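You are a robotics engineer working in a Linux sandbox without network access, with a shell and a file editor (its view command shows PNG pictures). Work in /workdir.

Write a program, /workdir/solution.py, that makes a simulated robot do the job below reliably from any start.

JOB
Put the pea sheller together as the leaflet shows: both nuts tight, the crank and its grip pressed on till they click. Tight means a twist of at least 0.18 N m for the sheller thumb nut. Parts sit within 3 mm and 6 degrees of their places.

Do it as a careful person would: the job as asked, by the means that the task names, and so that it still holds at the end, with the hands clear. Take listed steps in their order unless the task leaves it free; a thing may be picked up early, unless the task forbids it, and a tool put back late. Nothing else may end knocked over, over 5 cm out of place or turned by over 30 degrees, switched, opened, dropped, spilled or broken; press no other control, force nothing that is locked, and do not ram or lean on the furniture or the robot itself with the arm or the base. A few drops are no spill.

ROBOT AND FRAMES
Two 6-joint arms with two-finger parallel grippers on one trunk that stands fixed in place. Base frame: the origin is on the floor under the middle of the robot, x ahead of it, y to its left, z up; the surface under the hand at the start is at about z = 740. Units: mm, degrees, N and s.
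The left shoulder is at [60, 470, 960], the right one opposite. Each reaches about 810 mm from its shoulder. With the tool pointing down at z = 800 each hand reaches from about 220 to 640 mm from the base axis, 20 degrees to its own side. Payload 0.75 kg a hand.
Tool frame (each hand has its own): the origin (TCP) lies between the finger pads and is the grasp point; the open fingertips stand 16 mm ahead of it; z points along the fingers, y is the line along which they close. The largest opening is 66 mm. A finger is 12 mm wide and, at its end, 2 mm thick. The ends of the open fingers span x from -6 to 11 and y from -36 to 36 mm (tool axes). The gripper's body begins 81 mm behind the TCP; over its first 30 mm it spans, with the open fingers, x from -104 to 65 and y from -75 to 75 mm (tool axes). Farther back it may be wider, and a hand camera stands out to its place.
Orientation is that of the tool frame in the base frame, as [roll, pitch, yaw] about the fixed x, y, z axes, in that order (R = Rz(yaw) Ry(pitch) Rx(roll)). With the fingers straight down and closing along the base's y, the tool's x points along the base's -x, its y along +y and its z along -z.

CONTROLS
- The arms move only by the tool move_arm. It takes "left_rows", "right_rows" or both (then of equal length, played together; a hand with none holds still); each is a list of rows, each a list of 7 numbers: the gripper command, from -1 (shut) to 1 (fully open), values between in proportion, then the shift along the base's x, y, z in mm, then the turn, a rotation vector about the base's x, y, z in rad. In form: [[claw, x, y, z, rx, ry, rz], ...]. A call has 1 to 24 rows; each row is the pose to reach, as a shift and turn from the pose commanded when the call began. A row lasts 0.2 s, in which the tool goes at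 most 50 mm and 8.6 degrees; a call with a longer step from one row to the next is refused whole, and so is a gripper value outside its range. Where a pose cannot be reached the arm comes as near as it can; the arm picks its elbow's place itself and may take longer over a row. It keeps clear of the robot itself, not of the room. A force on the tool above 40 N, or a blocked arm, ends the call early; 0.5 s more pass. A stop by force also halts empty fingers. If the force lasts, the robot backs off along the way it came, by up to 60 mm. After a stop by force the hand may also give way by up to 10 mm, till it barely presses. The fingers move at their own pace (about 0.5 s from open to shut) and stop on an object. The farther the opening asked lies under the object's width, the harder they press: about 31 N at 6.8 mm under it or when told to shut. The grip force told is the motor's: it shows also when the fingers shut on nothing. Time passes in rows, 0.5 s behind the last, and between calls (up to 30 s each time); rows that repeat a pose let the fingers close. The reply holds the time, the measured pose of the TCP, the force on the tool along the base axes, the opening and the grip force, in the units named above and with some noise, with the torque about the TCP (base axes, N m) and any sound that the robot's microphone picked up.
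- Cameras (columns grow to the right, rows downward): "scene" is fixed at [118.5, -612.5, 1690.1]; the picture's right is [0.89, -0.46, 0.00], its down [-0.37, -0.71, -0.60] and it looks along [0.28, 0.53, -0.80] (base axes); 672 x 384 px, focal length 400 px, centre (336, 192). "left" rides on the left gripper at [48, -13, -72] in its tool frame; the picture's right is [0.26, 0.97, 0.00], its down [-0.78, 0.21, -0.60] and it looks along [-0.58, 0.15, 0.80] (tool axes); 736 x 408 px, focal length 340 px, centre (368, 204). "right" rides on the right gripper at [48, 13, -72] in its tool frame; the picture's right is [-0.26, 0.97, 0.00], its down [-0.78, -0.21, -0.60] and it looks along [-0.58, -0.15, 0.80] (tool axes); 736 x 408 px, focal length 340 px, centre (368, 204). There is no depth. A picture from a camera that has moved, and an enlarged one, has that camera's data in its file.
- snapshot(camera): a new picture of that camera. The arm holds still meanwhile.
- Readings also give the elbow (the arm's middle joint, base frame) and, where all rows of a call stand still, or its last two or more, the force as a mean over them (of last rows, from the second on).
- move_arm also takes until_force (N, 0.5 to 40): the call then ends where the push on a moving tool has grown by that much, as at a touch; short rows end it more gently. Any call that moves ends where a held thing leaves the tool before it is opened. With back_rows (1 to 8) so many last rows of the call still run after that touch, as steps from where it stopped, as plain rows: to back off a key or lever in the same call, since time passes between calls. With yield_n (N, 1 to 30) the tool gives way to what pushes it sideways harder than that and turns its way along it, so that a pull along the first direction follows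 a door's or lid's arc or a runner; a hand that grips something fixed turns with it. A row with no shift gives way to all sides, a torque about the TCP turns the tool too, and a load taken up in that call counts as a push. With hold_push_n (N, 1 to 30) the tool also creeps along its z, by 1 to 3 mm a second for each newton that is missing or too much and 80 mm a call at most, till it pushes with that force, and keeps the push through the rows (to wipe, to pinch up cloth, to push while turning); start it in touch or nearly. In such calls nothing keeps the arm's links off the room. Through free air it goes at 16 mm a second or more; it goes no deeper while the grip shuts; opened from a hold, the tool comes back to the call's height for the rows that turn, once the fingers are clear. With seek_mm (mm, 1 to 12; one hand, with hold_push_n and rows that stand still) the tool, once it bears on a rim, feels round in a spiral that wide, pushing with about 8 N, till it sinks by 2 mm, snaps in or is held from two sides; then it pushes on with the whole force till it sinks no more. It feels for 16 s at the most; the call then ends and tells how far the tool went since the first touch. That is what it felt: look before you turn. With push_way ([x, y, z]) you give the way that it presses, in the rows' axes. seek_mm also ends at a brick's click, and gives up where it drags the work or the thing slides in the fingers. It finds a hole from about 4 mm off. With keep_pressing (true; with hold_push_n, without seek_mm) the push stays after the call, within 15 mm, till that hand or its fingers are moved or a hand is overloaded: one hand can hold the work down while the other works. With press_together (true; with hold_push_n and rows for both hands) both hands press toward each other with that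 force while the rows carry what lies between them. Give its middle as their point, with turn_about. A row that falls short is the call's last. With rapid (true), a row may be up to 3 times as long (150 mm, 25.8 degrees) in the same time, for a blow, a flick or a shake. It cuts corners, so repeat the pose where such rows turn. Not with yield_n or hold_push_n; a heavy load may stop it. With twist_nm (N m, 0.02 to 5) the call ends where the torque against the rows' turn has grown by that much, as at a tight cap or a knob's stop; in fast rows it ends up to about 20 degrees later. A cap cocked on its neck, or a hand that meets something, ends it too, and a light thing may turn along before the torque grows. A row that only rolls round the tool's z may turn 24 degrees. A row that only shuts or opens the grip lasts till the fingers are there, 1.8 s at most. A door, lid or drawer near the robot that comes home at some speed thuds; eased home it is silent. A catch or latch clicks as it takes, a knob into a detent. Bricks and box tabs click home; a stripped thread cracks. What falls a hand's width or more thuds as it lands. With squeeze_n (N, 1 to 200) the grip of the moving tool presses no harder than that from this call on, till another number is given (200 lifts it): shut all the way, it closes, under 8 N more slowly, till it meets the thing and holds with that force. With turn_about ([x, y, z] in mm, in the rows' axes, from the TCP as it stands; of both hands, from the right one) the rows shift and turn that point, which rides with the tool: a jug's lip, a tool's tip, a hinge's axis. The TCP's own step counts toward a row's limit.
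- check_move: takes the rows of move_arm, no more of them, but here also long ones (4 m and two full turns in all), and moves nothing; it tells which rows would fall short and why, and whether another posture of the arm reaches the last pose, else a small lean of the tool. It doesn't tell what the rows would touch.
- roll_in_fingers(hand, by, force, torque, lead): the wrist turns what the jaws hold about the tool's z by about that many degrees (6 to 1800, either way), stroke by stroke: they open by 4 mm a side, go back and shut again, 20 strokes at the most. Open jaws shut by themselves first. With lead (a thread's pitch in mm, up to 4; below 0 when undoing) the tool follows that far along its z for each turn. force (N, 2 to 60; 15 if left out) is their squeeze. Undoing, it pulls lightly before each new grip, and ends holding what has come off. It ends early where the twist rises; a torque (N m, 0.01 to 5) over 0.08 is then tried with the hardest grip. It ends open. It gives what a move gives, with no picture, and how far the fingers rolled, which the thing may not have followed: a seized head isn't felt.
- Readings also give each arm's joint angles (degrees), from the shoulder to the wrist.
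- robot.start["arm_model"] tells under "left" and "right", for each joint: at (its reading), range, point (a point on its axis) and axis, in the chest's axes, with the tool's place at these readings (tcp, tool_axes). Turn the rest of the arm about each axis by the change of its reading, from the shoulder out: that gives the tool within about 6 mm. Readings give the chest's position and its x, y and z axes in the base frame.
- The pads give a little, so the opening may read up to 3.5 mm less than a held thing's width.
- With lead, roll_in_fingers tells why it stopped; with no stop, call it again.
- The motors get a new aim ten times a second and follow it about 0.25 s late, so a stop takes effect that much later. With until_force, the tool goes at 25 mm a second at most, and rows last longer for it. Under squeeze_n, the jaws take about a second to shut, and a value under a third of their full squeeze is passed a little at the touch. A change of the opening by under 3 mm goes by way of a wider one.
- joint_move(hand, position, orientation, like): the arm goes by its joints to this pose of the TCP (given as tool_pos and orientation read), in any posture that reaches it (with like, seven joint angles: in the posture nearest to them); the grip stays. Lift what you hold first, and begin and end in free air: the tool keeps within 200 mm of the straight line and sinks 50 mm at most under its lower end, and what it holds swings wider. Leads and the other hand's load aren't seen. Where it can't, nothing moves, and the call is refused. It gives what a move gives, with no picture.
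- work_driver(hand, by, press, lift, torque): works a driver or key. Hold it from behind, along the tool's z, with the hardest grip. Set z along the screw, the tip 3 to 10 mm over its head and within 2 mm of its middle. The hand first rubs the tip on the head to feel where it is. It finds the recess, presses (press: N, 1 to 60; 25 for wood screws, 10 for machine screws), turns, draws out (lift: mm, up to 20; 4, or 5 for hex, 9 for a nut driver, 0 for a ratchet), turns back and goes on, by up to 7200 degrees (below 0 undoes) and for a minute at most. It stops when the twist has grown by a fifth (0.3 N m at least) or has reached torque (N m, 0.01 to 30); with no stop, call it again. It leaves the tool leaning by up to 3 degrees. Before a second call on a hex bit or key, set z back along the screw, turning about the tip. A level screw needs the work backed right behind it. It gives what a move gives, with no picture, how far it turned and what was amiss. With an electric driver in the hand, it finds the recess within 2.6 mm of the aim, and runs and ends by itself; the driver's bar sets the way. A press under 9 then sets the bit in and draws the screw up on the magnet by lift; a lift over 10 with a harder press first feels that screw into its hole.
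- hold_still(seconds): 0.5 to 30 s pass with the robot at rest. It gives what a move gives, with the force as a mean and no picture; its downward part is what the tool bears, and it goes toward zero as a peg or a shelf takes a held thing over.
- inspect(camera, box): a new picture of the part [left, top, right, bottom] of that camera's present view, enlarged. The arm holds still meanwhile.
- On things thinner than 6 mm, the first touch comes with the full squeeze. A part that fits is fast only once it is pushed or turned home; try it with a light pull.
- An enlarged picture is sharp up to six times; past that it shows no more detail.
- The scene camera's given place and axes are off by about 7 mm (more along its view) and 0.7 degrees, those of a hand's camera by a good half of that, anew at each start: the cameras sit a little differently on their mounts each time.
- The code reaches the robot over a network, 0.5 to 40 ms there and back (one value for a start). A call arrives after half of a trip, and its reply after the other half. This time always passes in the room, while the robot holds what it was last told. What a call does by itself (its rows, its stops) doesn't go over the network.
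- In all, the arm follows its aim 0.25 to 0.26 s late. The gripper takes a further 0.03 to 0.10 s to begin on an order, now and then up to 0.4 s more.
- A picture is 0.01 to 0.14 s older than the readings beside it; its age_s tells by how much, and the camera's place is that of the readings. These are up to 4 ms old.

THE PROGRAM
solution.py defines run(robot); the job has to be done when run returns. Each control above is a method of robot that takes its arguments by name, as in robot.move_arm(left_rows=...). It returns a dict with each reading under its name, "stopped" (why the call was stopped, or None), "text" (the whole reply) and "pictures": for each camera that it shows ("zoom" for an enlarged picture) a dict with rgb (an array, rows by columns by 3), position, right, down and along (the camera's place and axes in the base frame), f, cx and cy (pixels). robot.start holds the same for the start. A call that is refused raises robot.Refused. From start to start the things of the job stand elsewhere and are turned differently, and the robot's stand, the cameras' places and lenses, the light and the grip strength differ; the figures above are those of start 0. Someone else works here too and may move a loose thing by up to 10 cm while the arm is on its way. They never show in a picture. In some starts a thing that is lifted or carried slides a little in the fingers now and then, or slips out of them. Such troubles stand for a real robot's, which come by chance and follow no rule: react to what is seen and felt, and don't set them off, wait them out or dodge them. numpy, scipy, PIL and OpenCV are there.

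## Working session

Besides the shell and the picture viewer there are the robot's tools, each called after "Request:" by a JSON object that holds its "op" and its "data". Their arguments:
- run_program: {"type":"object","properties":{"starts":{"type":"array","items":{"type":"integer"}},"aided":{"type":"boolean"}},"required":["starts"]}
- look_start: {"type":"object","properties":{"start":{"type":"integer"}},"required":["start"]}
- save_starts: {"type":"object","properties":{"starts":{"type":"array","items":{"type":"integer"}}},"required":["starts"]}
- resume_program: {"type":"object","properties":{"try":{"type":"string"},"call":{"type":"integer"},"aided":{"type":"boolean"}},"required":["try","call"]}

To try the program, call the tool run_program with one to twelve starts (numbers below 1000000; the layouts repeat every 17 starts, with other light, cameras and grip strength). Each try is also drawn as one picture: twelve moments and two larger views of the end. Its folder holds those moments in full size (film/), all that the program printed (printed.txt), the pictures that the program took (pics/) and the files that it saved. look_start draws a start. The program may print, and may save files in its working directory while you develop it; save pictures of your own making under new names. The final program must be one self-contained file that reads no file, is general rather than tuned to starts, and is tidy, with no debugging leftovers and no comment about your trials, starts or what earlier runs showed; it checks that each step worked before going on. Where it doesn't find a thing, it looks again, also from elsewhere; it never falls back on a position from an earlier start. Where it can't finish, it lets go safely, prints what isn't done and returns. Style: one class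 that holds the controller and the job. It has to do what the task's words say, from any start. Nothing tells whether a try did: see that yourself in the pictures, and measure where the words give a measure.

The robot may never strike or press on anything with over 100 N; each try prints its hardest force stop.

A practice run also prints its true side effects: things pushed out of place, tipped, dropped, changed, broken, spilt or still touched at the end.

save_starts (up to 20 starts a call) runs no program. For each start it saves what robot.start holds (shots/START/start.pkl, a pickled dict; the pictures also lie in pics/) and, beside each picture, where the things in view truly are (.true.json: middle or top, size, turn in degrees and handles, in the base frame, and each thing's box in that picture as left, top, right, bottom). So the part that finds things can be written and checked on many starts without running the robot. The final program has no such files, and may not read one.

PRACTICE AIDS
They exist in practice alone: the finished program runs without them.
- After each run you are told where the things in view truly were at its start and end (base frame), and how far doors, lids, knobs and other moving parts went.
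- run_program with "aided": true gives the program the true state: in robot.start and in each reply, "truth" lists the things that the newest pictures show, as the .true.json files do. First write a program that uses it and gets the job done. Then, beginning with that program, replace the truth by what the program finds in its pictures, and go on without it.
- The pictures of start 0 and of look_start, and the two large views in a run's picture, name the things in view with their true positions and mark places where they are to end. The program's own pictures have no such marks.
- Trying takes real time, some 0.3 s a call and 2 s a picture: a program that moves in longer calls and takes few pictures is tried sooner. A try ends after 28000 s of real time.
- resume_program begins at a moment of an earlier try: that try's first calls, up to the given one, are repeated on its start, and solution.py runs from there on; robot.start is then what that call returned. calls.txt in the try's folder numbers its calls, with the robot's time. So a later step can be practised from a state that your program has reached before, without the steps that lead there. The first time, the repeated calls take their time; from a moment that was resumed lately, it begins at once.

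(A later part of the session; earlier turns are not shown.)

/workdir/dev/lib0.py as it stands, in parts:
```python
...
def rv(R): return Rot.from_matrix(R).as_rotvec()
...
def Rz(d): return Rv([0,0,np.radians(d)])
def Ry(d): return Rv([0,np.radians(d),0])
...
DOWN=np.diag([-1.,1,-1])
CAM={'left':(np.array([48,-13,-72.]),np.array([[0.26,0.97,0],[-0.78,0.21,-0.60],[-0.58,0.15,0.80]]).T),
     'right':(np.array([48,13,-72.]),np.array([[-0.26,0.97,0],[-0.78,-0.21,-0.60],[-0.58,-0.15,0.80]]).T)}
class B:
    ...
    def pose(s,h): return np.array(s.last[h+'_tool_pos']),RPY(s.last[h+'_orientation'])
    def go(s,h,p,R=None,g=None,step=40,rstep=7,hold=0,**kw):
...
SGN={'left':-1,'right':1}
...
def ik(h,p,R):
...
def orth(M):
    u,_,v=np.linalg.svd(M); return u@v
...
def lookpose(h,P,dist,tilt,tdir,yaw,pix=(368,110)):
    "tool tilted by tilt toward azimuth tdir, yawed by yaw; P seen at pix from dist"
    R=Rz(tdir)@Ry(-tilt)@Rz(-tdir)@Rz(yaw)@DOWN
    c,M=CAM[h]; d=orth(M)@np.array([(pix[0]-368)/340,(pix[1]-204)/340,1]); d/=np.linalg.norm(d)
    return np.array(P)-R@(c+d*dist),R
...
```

View /workdir/v/a.png

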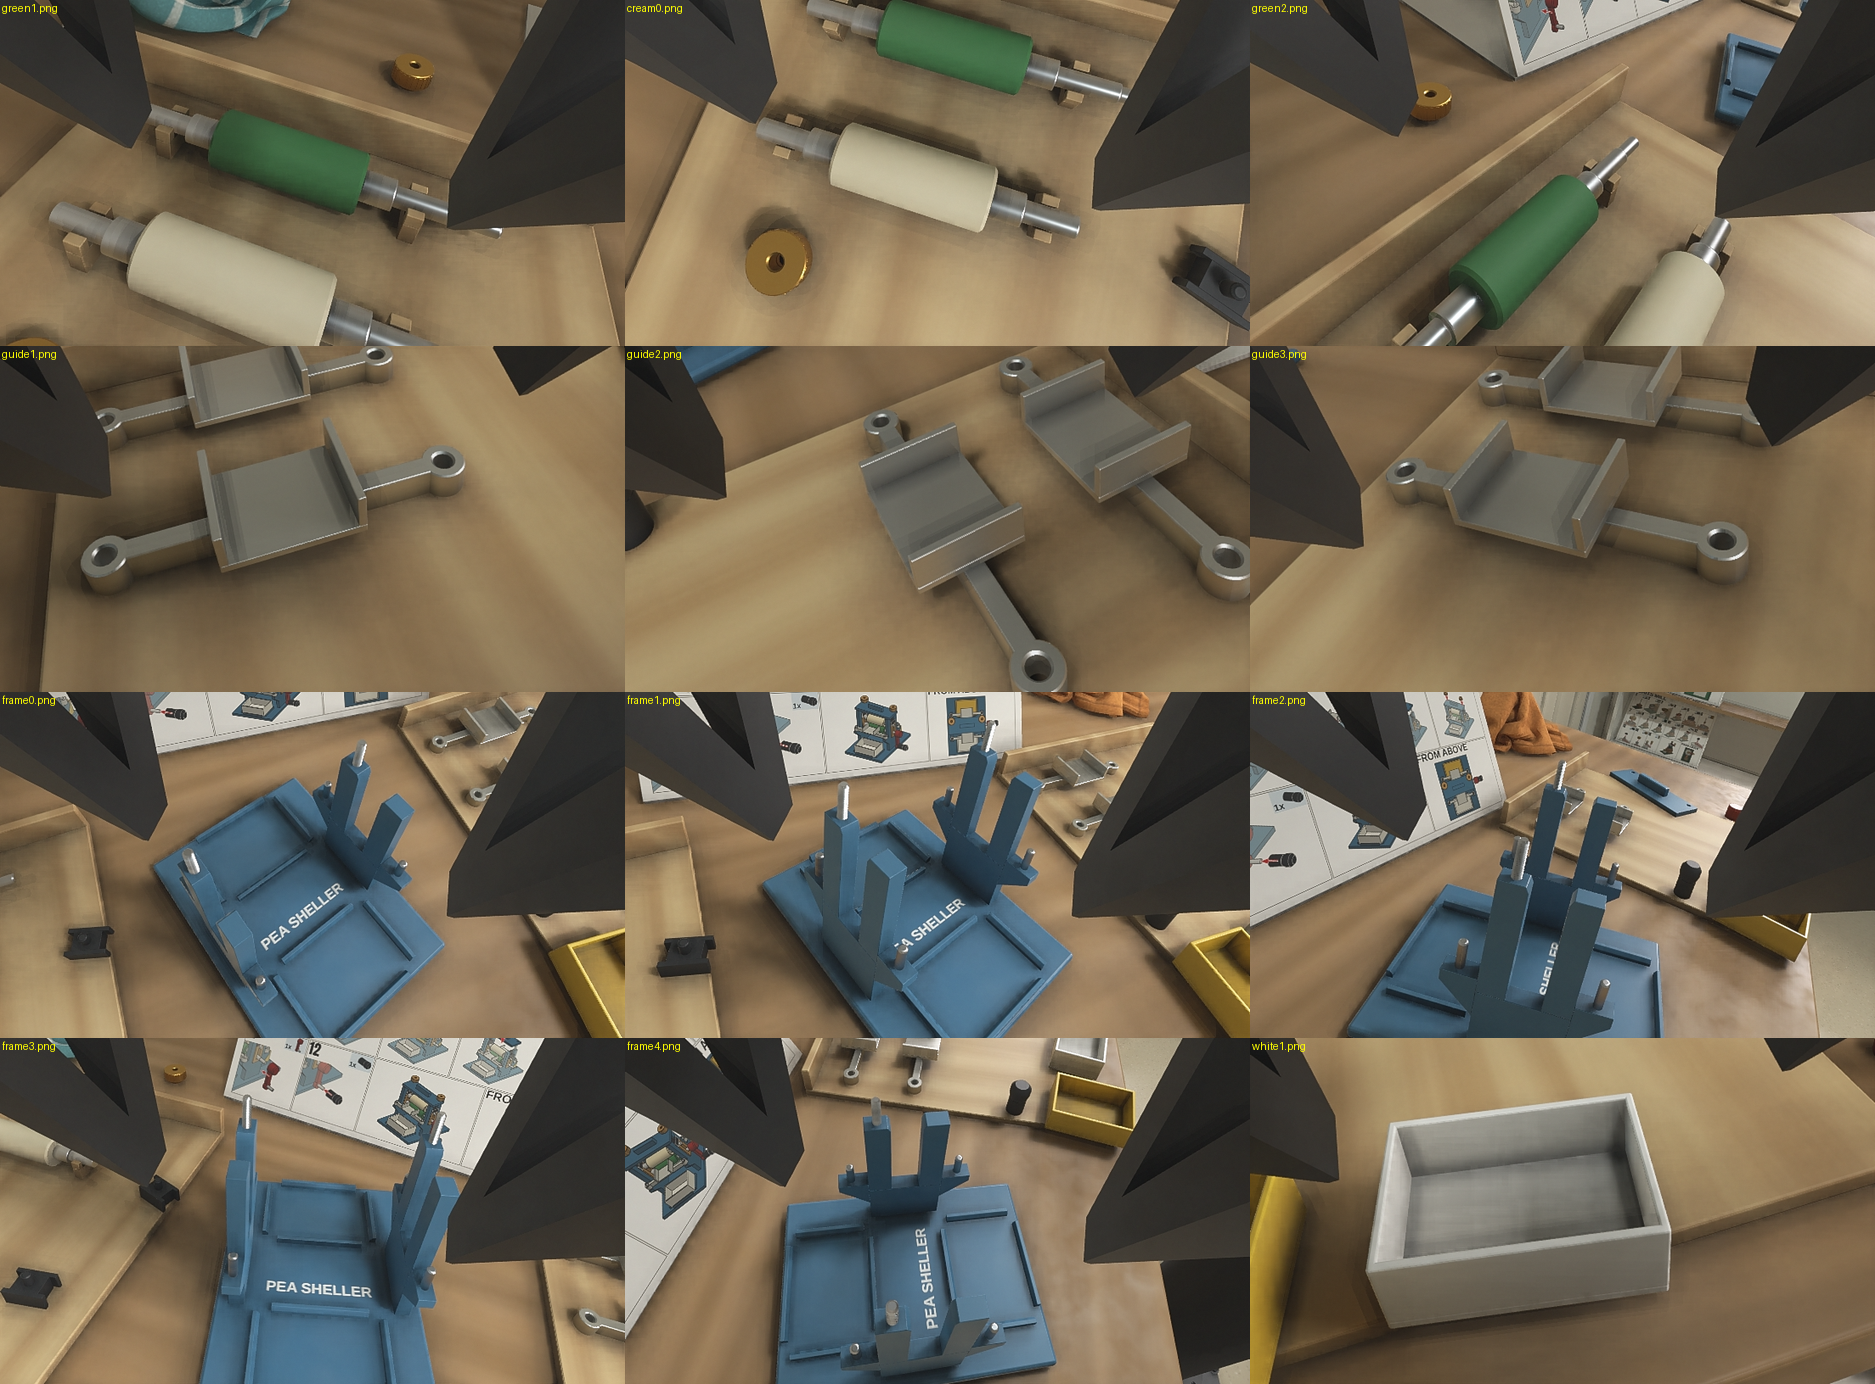

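View /workdir/v/b.png

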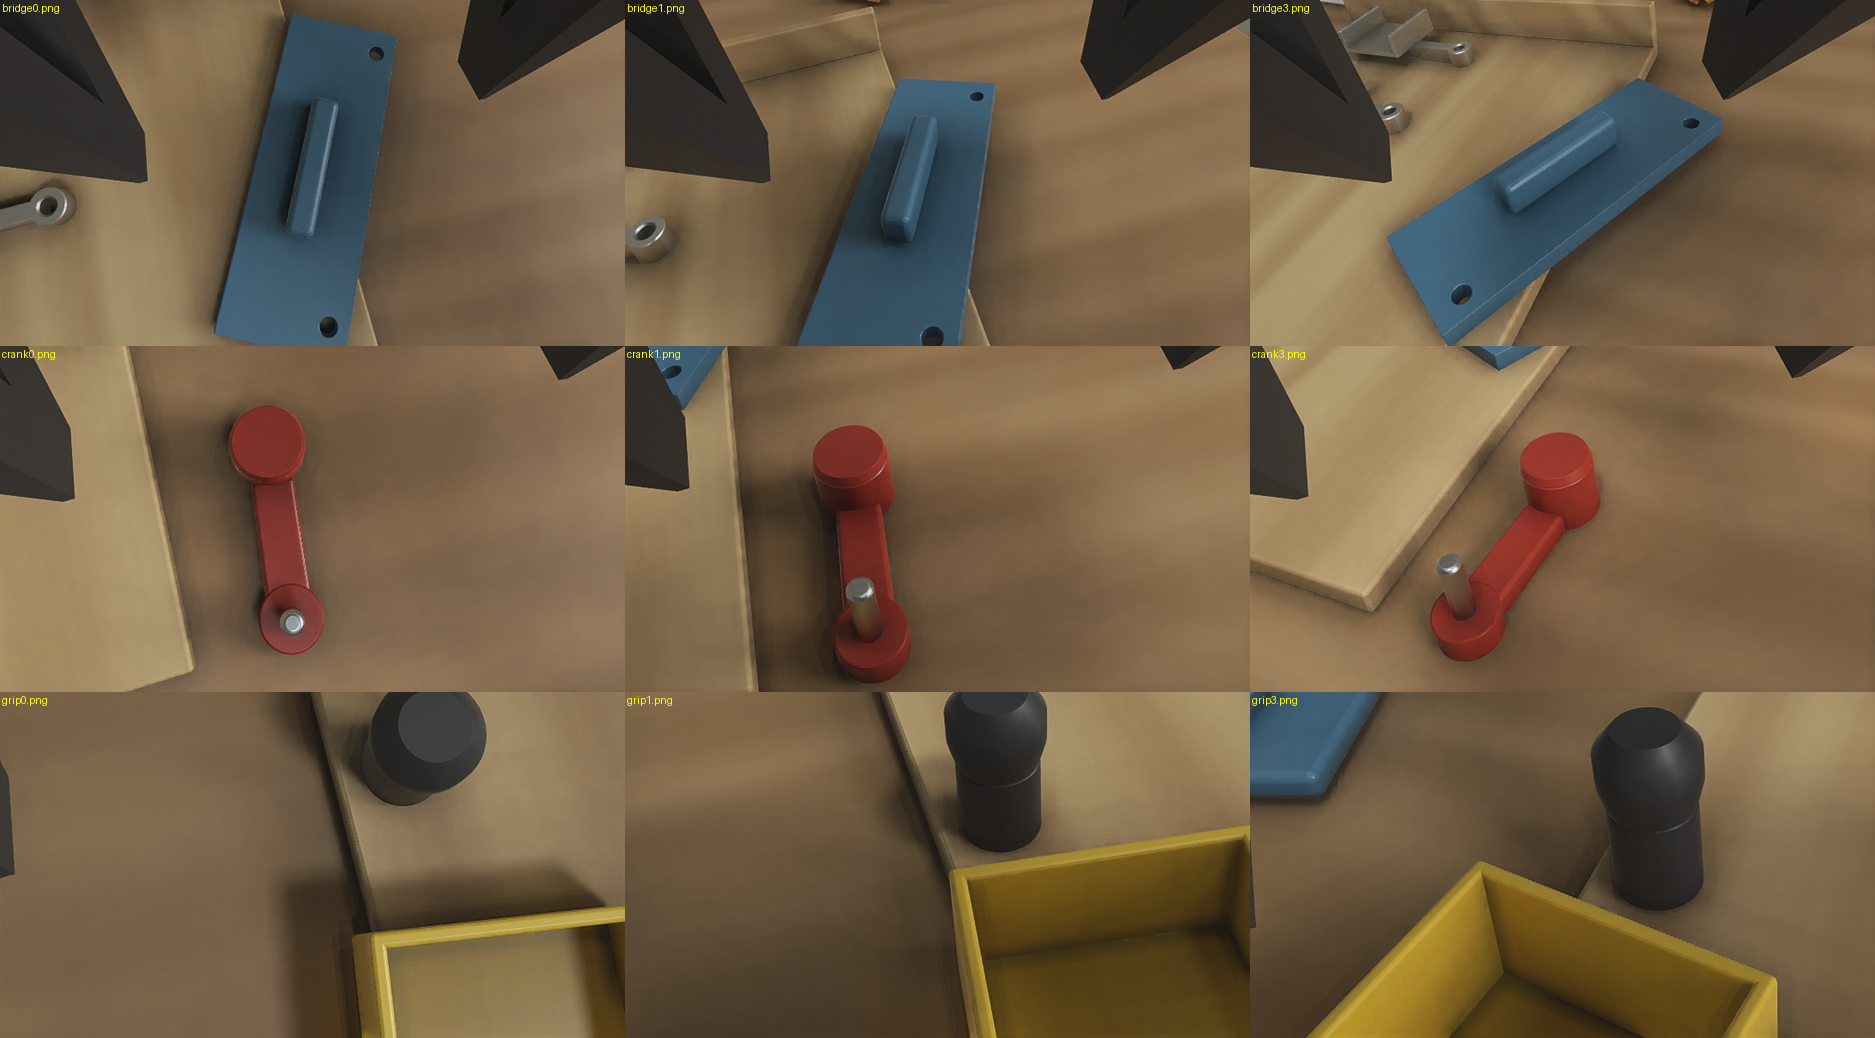

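```bash
cd /workdir; cat > dev/e1.py <<'E'
import time
def run(robot):
    b=B(robot); rng=np.random.default_rng(1)
    F=np.array([t['centre'] for t in robot.start['truth'] if t['name']=='sheller frame'][0])
    T0=time.time(); print('wall',T0)
    b.go('right',[280,-480,1080]); print('go',time.time()-T0,b.last['t'])
    data=[]
    def rec(h,tag):
        p,R=b.pose(h); c,M=CAM[h]; M=R@orth(M); C=p+R@c
        d=M.T@(F-[0,0,15]-C); uv=np.array([368,204])+340*d[:2]/d[2]
        hh=min(204,340*150/d[2]); cy=np.clip(uv[1],hh,408-hh); cx=np.clip(uv[0],hh*1.8,736-hh*1.8)
        t=time.time(); r=robot.inspect(camera=h,box=[int(v) for v in (cx-hh*1.8,cy-hh,cx+hh*1.8,cy+hh)])
        data.append(dict(h=h,tag=tag,last={k:v for k,v in b.last.items() if k not in('pictures',)},cmd=b.cmd[h],pic=r['pictures']['zoom'],keys=list(r.keys())))
        if len(data)<4: print('pic time',time.time()-t,r.keys())
    for h in ('left','right'):
        s=SGN[h]; n=0; poses=[]
        while len(poses)<16:
            az=s*45
            p,R=lookpose(h,F-[0,0,15],rng.uniform(280,380),rng.uniform(0,55),az+rng.uniform(-50,50),az+rng.uniform(-80,80),pix=(368,150))
            q,d=ik(h,p,R)
            if q is None or d>595 or q[4]>115 or q[4]<20 or p[2]<940 or abs(q[3])>80: continue
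            if p[2]<990 and np.linalg.norm(p[:2]-F[:2])<130: continue
            poses.append((q[5],p,R))
        poses.sort(key=lambda a:a[0])
        for _,p,R in poses:
            t=time.time(); t1=b.last['t']
            p0=b.cmd[h][0]
            b.go(h,[p[0],p[1],max(p[2],p0[2])],R); b.go(h,p,R,hold=2)
            if n<3: print('move wall',time.time()-t,'sim',b.last['t']-t1)
            n+=1
            rec(h,'pose')
        if h=='left':
            b.go(h,[380,150,1000],Rz(-45)@Ry(-15)@DOWN,hold=2); p,R=b.cmd[h]; rec(h,'s0')
            for ax in range(3):
                for k,dv in enumerate([1,2,3,4,6,8,7,6,5,4,2,0,-4,0]):
                    q=p.copy(); q[ax]+=dv; t=time.time(); b.go(h,q,R)
                    pp,RR=b.pose(h)
                    print(ax,dv,(pp-p).round(1),np.degrees(rv(RR@R.T)).round(1),b.last[h+'_contact_force'],round(time.time()-t,2))
                    if k in(5,12): rec(h,'s%d_%d'%(ax,dv))
            for k in range(3):
                r=robot.hold_still(seconds=2); b.last=r; print('still',(b.pose(h)[0]-p).round(1),r[h+'_contact_force'])
            b.go('left',[280,480,1080],DOWN)
    pickle.dump(data,open('cal.pkl','wb'))
    print('total',time.time()-T0)
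E
cat dev/lib0.py dev/e1.py > solution.py
```

```text
(no output)
```

Request:
{"op": "run_program", "data": {"starts": [12,29], "aided": true}}

```text
start 12: the program ran to its end; ended at 140 s after 151 calls; force stops 0; side effects: none; picture: runs/008_start12/film.png
truly, at the start (base frame, mm): sheller frame middle [485.0, 25.0, 822.0], turned -90.0 degrees; bronze bearing fork middle [481.0, 239.0, 773.0], turned 118.0 degrees; black pressure block middle [289.0, 459.0, 758.0], turned -140.0 degrees; roller spring middle [351.0, 162.0, 747.0], turned 180.0 degrees; tin pod guide middle [360.0, -374.0, 763.0], turned -78.0 degrees; bronze bearing fork middle [322.0, 529.0, 764.0], turned 140.0 degrees; black pressure block middle [545.0, 528.0, 752.0], turned -104.0 degrees; tin pod guide middle [564.0, -164.0, 763.0], turned -71.0 degrees; white pea catcher middle [327.0, -91.0, 755.0], turned -71.0 degrees; yellow hull catcher middle [312.0, -223.0, 764.0], turned 161.0 degrees; green drive roller middle [552.0, 336.0, 766.0], turned 150.0 degrees; cream top roller middle [486.0, 345.0, 766.0], turned 126.0 degrees; blue bridge plate middle [537.0, -369.0, 761.0], turned 113.0 degrees; sheller thumb nut middle [419.0, 201.0, 757.0], turned -90.0 degrees; sheller crank middle [442.0, -103.0, 754.0], turned -137.0 degrees; black crank grip middle [329.0, 10.0, 760.0], turned 53.0 degrees
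truly, at the end (base frame, mm): sheller frame middle [485.0, 25.0, 822.0], turned -90.0 degrees; bronze bearing fork middle [481.0, 239.0, 773.0], turned 118.0 degrees; black pressure block middle [289.0, 459.0, 758.0], turned -140.0 degrees; roller spring middle [351.0, 162.0, 747.0], turned 180.0 degrees; tin pod guide middle [360.0, -374.0, 763.0], turned -78.0 degrees; bronze bearing fork middle [322.0, 529.0, 764.0], turned 140.0 degrees; black pressure block middle [545.0, 528.0, 752.0], turned -104.0 degrees; tin pod guide middle [564.0, -164.0, 763.0], turned -71.0 degrees; white pea catcher middle [327.0, -91.0, 755.0], turned -71.0 degrees; yellow hull catcher middle [312.0, -223.0, 764.0], turned 161.0 degrees; green drive roller middle [552.0, 336.0, 766.0], turned 150.0 degrees; cream top roller middle [486.0, 345.0, 766.0], turned 126.0 degrees; blue bridge plate middle [537.0, -369.0, 761.0], turned 113.0 degrees; sheller thumb nut middle [419.0, 201.0, 757.0], turned -90.0 degrees; sheller crank middle [442.0, -103.0, 754.0], turned -137.0 degrees; black crank grip middle [329.0, 10.0, 760.0], turned 53.0 degrees
] 0.58
0 8 [4.5 1.9 2.3] [-0.5  1.  -0.4] [-4.0, 3.6, -2.7] 0.5
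0 7 [4.4 2.  2.3] [-0.5  1.  -0.4] [-2.8, 2.7, -1.1] 0.46
0 6 [4.5 2.  2.4] [-0.5  1.  -0.4] [-0.8, 2.0, -0.9] 0.76
0 5 [4.6 2.  2.4] [-0.5  1.  -0.4] [-1.2, 0.6, 0.2] 0.58
0 4 [4.  1.5 2.4] [-0.5  1.  -0.4] [1.9, 0.2, 0.8] 0.59
0 2 [3.  0.8 2.3] [-0.5  1.1 -0.4] [2.0, -2.1, 2.0] 0.52
0 0 [1.2 0.7 0.3] [-0.3  1.3 -0.4] [2.0, -1.7, 2.0] 0.71
0 -4 [-2.5  0.9 -3.6] [ 0.1  1.7 -0.3] [3.2, -4.1, 1.6] 0.61
0 0 [-2.6  0.8 -3.6] [ 0.1  1.7 -0.3] [-0.9, -0.9, -0.4] 0.55
1 1 [-2.   1.4 -3.5] [ 0.1  1.7 -0.4] [0.7, -2.1, 0.2] 0.87
1 2 [-1.6  1.8 -3.5] [ 0.   1.7 -0.4] [1.1, -1.0, 0.3] 0.5
1 3 [-1.5  2.1 -3.4] [ 0.   1.7 -0.4] [1.7, -2.3, 0.7] 0.47
1 4 [-0.8  2.8 -3.6] [ 0.1  1.6 -0.4] [3.3, -2.5, 2.4] 0.53
1 6 [-0.1  4.8 -4.9] [ 0.3  1.8 -0.4] [3.7, -4.1, 1.6] 0.51
1 8 [-0.3  7.  -7.1] [ 0.5  2.  -0.4] [3.7, -5.2, 0.8] 0.6
1 7 [-0.4  7.1 -7.1] [ 0.5  2.  -0.4] [3.0, -3.2, 1.3] 0.65
1 6 [-0.4  7.1 -7. ] [ 0.5  2.  -0.4] [2.3, -1.9, -1.0] 0.85
1 5 [-0.4  7.1 -6.9] [ 0.4  2.  -0.4] [0.0, 0.1, -1.5] 0.54
1 4 [-0.7  6.7 -6.6] [ 0.4  2.  -0.4] [0.9, 0.2, -0.9] 0.59
1 2 [-1.5  5.4 -6.4] [ 0.4  2.  -0.4] [-1.4, 0.8, -0.8] 0.59
1 0 [-2.5  4.  -5.6] [ 0.2  1.9 -0.3] [-1.3, 2.7, -1.7] 0.6
1 -4 [-1.6 -0.3 -0.4] [-0.3  1.3 -0.3] [-2.4, 2.3, -1.3] 0.7
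1 0 [-1.7 -0.5 -0.4] [-0.2  1.2 -0.3] [0.4, -1.7, 0.4] 0.66
2 1 [-1.7 -0.5 -0.4] [-0.2  1.2 -0.3] [0.5, -1.1, 0.2] 0.94
2 2 [-1.8 -0.3 -0.4] [-0.1  1.2 -0.3] [0.3, 0.5, -1.1] 0.64
2 3 [-1.8 -0.2 -0.3] [-0.1  1.2 -0.3] [-0.2, 0.4, -1.5] 0.59
2 4 [-2.1  0.2 -0.3] [-0.   1.3 -0.3] [-2.0, 0.0, -1.4] 0.57
2 6 [-2.8  1.3 -0.1] [ 0.2  1.6 -0.2] [-1.5, 2.0, -2.8] 0.52
2 8 [-3.   1.3  1. ] [ 0.3  1.7 -0.2] [-1.7, 1.2, -2.9] 0.49
2 7 [-2.7  1.4  1.5] [ 0.3  1.7 -0.2] [-1.1, 1.2, -2.1] 0.62
2 6 [-2.3  1.5  1.9] [ 0.2  1.6 -0.2] [0.0, 0.3, -1.1] 0.95
2 5 [-1.9  1.2  2.1] [ 0.2  1.5 -0.2] [0.0, -0.9, 0.0] 0.68
2 4 [-1.6  0.5  2.1] [ 0.   1.4 -0.3] [1.7, -1.7, 0.8] 0.66
2 2 [-1.   0.4  1.9] [-0.2  1.2 -0.3] [2.4, -2.2, 1.3] 0.69
2 0 [-0.3 -0.2  1.2] [-0.3  1.  -0.3] [2.5, -1.2, 2.4] 0.68
2 -4 [-0.3  0.  -1.4] [-0.5  0.9 -0.3] [2.1, -2.0, 1.9] 0.65
2 0 [-1.   0.6 -1.8] [-0.3  1.1 -0.3] [0.5, 0.1, -1.3] 0.52
still [-1.   0.7 -1.6] [1.0, 0.1, -0.5]
still [-1.   0.7 -1.3] [-0.2, 0.0, -0.6]
still [-1.1  0.7 -1.1] [0.3, 0.3, -0.4]
move wall 4.92683744430542 sim 5.5
move wall 1.9346520900726318 sim 2.4000000000000057
move wall 3.5005829334259033 sim 3.700000000000003
total 173.5814881324768

start 29: the program ran to its end; ended at 138 s after 151 calls; force stops 0; side effects: none; picture: runs/008_start29/film.png
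truly, at the start (base frame, mm): sheller frame middle [485.0, 25.0, 822.0], turned -90.0 degrees; bronze bearing fork middle [481.0, 239.0, 773.0], turned 118.0 degrees; roller spring middle [351.0, 162.0, 747.0], turned 180.0 degrees; tin pod guide middle [360.0, -373.0, 763.0], turned -78.0 degrees; roller spring middle [282.0, 82.0, 749.0], turned -76.0 degrees; tin pod guide middle [564.0, -164.0, 763.0], turned -71.0 degrees; white pea catcher middle [327.0, -91.0, 755.0], turned -71.0 degrees; yellow hull catcher middle [312.0, -223.0, 764.0], turned 161.0 degrees; green drive roller middle [551.0, 336.0, 766.0], turned 150.0 degrees; cream top roller middle [486.0, 345.0, 766.0], turned 126.0 degrees; blue bridge plate middle [537.0, -369.0, 761.0], turned 113.0 degrees; sheller thumb nut middle [287.0, 200.0, 757.0], turned -157.0 degrees; sheller thumb nut middle [419.0, 201.0, 757.0], turned -90.0 degrees; sheller crank middle [442.0, -103.0, 754.0], turned -137.0 degrees; black crank grip middle [329.0, 10.0, 760.0], turned 53.0 degrees; sheller guide board middle [454.0, -282.0, 759.0], turned -91.0 degrees
truly, at the end (base frame, mm): sheller frame middle [485.0, 25.0, 822.0], turned -90.0 degrees; bronze bearing fork middle [481.0, 239.0, 773.0], turned 118.0 degrees; black pressure block middle [289.0, 460.0, 758.0], turned -140.0 degrees; roller spring middle [351.0, 162.0, 747.0], turned 180.0 degrees; tin pod guide middle [360.0, -373.0, 763.0], turned -78.0 degrees; bronze bearing fork middle [322.0, 529.0, 764.0], turned 140.0 degrees; roller spring middle [282.0, 82.0, 749.0], turned -76.0 degrees; tin pod guide middle [564.0, -164.0, 763.0], turned -71.0 degrees; white pea catcher middle [327.0, -91.0, 755.0], turned -71.0 degrees; yellow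 hull catcher middle [312.0, -223.0, 764.0], turned 161.0 degrees; green drive roller middle [551.0, 336.0, 766.0], turned 150.0 degrees; cream top roller middle [486.0, 345.0, 766.0], turned 126.0 degrees; blue bridge plate middle [537.0, -369.0, 761.0], turned 113.0 degrees; sheller thumb nut middle [287.0, 200.0, 757.0], turned -157.0 degrees; sheller thumb nut middle [419.0, 201.0, 757.0], turned -90.0 degrees; sheller crank middle [442.0, -103.0, 754.0], turned -137.0 degrees
 0.7 -0.2] [-3.8, 3.7, -2.0] 0.65
0 7 [5.4 0.8 4.1] [-0.6  0.8 -0.2] [-3.7, 3.5, -2.1] 0.56
0 6 [5.5 0.7 4.2] [-0.7  0.7 -0.2] [-3.1, 2.8, -1.0] 0.71
0 5 [5.3 0.5 4.3] [-0.8  0.8 -0.2] [-0.3, 1.2, 0.6] 0.49
0 4 [4.4 0.3 4.1] [-0.7  0.8 -0.2] [1.1, -0.4, 0.2] 0.57
0 2 [ 3.5 -0.5  4. ] [-0.7  0.8 -0.1] [2.8, -1.1, 2.0] 0.51
0 0 [ 2.2 -0.4  2.1] [-0.5  1.1 -0.1] [2.8, -1.5, 2.6] 0.54
0 -4 [-2.1 -0.5 -2.3] [-0.1  1.5 -0. ] [3.7, -3.3, 0.6] 0.7
0 0 [-2.  -0.3 -2.8] [-0.   1.5 -0.1] [0.2, 1.0, -0.1] 0.76
1 1 [-1.6 -0.1 -2.6] [-0.   1.5 -0.1] [1.2, -1.4, 0.2] 0.8
1 2 [-1.3  0.6 -2.5] [-0.   1.5 -0.1] [1.9, -0.8, -0.5] 0.58
1 3 [-0.6  1.2 -2.5] [-0.   1.5 -0.1] [1.6, -2.2, 0.6] 0.49
1 4 [ 0.1  2.1 -2.6] [ 0.   1.4 -0.2] [3.7, -3.2, 1.3] 0.48
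1 6 [-0.1  4.  -5. ] [ 0.2  1.7 -0.2] [2.9, -3.8, 1.2] 0.52
1 8 [ 0.8  5.2 -5.2] [ 0.2  1.7 -0.2] [3.9, -4.4, 1.9] 0.57
1 7 [ 0.4  5.6 -5.7] [ 0.2  1.7 -0.2] [3.3, -3.2, 0.4] 0.61
1 6 [ 0.4  5.7 -5.7] [ 0.2  1.7 -0.2] [2.0, -3.2, 1.0] 0.85
1 5 [ 0.3  5.7 -5.6] [ 0.2  1.7 -0.2] [2.7, -1.6, -0.5] 0.47
1 4 [ 0.3  5.6 -5.4] [ 0.2  1.7 -0.2] [-1.0, -0.4, -1.1] 0.48
1 2 [-0.9  4.1 -5.3] [ 0.2  1.7 -0.1] [0.0, 1.6, -1.6] 0.56
1 0 [-2.1  2.5 -4.6] [ 0.   1.7 -0.1] [-1.8, 2.4, -1.3] 0.57
1 -4 [-0.9 -1.1  0.3] [-0.5  1.2 -0. ] [-3.6, 3.3, -1.6] 0.67
1 0 [-0.8 -1.2  0.4] [-0.5  1.1 -0.1] [0.0, -0.8, -0.4] 0.57
2 1 [-0.8 -1.1  0.4] [-0.5  1.2 -0. ] [-0.6, 0.1, -0.5] 0.83
2 2 [-1.2 -0.6  0.4] [-0.4  1.2 -0. ] [-1.5, 0.6, -0.7] 0.58
2 3 [-1.1 -0.6  0.5] [-0.4  1.2 -0. ] [-0.4, -0.4, -0.4] 0.62
2 4 [-1.6 -0.1  0.3] [-0.3  1.4 -0. ] [-0.7, 1.5, -1.7] 0.57
2 6 [-2.2  0.5  1.3] [-0.   1.6  0. ] [-1.3, 2.1, -3.4] 0.55
2 8 [-2.5  0.9  1.7] [ 0.1  1.7 -0.1] [-0.9, 0.9, -1.9] 0.53
2 7 [-2.2  0.4  3.2] [ 0.   1.7 -0.1] [-2.3, 2.6, -2.1] 0.66
2 6 [-2.1  0.4  3.4] [-0.   1.6 -0.1] [-1.2, 0.1, -0.4] 0.81
2 5 [-1.6 -0.1  3.5] [-0.1  1.5 -0. ] [1.6, -1.6, 0.9] 0.64
2 4 [-1.4 -0.3  3.6] [-0.3  1.4 -0. ] [1.1, -1.4, 0.7] 0.56
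2 2 [-0.8 -0.7  3.5] [-0.3  1.2  0. ] [2.4, -1.5, 0.4] 0.62
2 0 [-0.3 -1.2  3.1] [-0.5  1.   0. ] [2.0, -2.5, 1.5] 0.6
2 -4 [-0.2 -1.2 -0.3] [-0.6  0.9  0. ] [2.6, -2.1, 1.7] 0.61
2 0 [-0.7 -0.7 -0.7] [-0.5  1.   0. ] [-0.7, 0.2, -1.6] 0.53
still [-0.7 -0.7 -0.5] [0.5, 0.4, -1.3]
still [-0.7 -0.7 -0.3] [0.2, -0.1, -0.2]
still [-0.6 -0.7 -0.1] [0.1, -0.2, -1.3]
move wall 4.221636533737183 sim 5.400000000000006
move wall 1.9922080039978027 sim 2.299999999999997
move wall 3.652189016342163 sim 3.5999999999999943
total 170.40508103370667
```

```bash
cd /workdir; ls runs; head -20 runs/*_start12/printed.txt;  head -12 runs/*_start29/printed.txt
```

```text
002_start1
003_start1
004_start1
005_start1
006_start1
007_start1
008_start12
008_start29
wall 1797962248.4502134
go 1.7021257877349854 2.4
move wall 4.1172404289245605 sim 5.4
pic time 0.8260602951049805 dict_keys(['stopped', 'text', '1.45 times; it has an f, cx and cy of its own', 'truth', 'pictures'])
move wall 1.6524889469146729 sim 2.500000000000001
pic time 1.0528488159179688 dict_keys(['stopped', 'text', '1.51 times; it has an f, cx and cy of its own', 'truth', 'pictures'])
move wall 1.4204747676849365 sim 2.299999999999999
pic time 0.9307525157928467 dict_keys(['stopped', 'text', '1.45 times; it has an f, cx and cy of its own', 'truth', 'pictures'])
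0 1 [-2.1  1.   2.7] [-0.6  0.9 -0.4] [-4.5, 4.0, -2.4] 0.6
0 2 [-1.4  1.2  2.7] [-0.6  0.9 -0.4] [-3.6, 4.2, -2.1] 0.61
0 3 [-0.8  1.4  2.8] [-0.6  0.9 -0.4] [-3.5, 3.2, -1.8] 0.54
0 4 [0.4 1.2 2.9] [-0.6  0.9 -0.4] [-3.7, 3.2, -1.7] 0.58
0 6 [2.6 1.6 2.7] [-0.6  0.9 -0.4] [-3.2, 4.1, -1.8] 0.58
0 8 [4.5 1.9 2.3] [-0.5  1.  -0.4] [-4.0, 3.6, -2.7] 0.5
0 7 [4.4 2.  2.3] [-0.5  1.  -0.4] [-2.8, 2.7, -1.1] 0.46
0 6 [4.5 2.  2.4] [-0.5  1.  -0.4] [-0.8, 2.0, -0.9] 0.76
0 5 [4.6 2.  2.4] [-0.5  1.  -0.4] [-1.2, 0.6, 0.2] 0.58
0 4 [4.  1.5 2.4] [-0.5  1.  -0.4] [1.9, 0.2, 0.8] 0.59
0 2 [3.  0.8 2.3] [-0.5  1.1 -0.4] [2.0, -2.1, 2.0] 0.52
0 0 [1.2 0.7 0.3] [-0.3  1.3 -0.4] [2.0, -1.7, 2.0] 0.71
wall 1797962247.333867
go 1.7238261699676514 2.2
move wall 3.8898873329162598 sim 5.3999999999999995
pic time 0.8275671005249023 dict_keys(['stopped', 'text', '1.43 times; it has an f, cx and cy of its own', 'truth', 'pictures'])
move wall 1.6413497924804688 sim 2.3000000000000007
pic time 0.9734454154968262 dict_keys(['stopped', 'text', '1.51 times; it has an f, cx and cy of its own', 'truth', 'pictures'])
move wall 1.6167640686035156 sim 2.5
pic time 0.9697635173797607 dict_keys(['stopped', 'text', '1.45 times; it has an f, cx and cy of its own', 'truth', 'pictures'])
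0 1 [-0.7  0.3  3. ] [-0.8  0.8 -0.1] [-4.0, 3.3, -3.4] 0.75
0 2 [-0.4  0.   3.8] [-0.8  0.8 -0.1] [-5.4, 3.4, -1.8] 0.66
0 3 [0.3 0.5 4. ] [-0.8  0.7 -0.1] [-3.4, 3.1, -2.2] 0.6
0 4 [1.1 0.9 3.9] [-0.8  0.7 -0.1] [-3.4, 4.0, -1.6] 0.53
```

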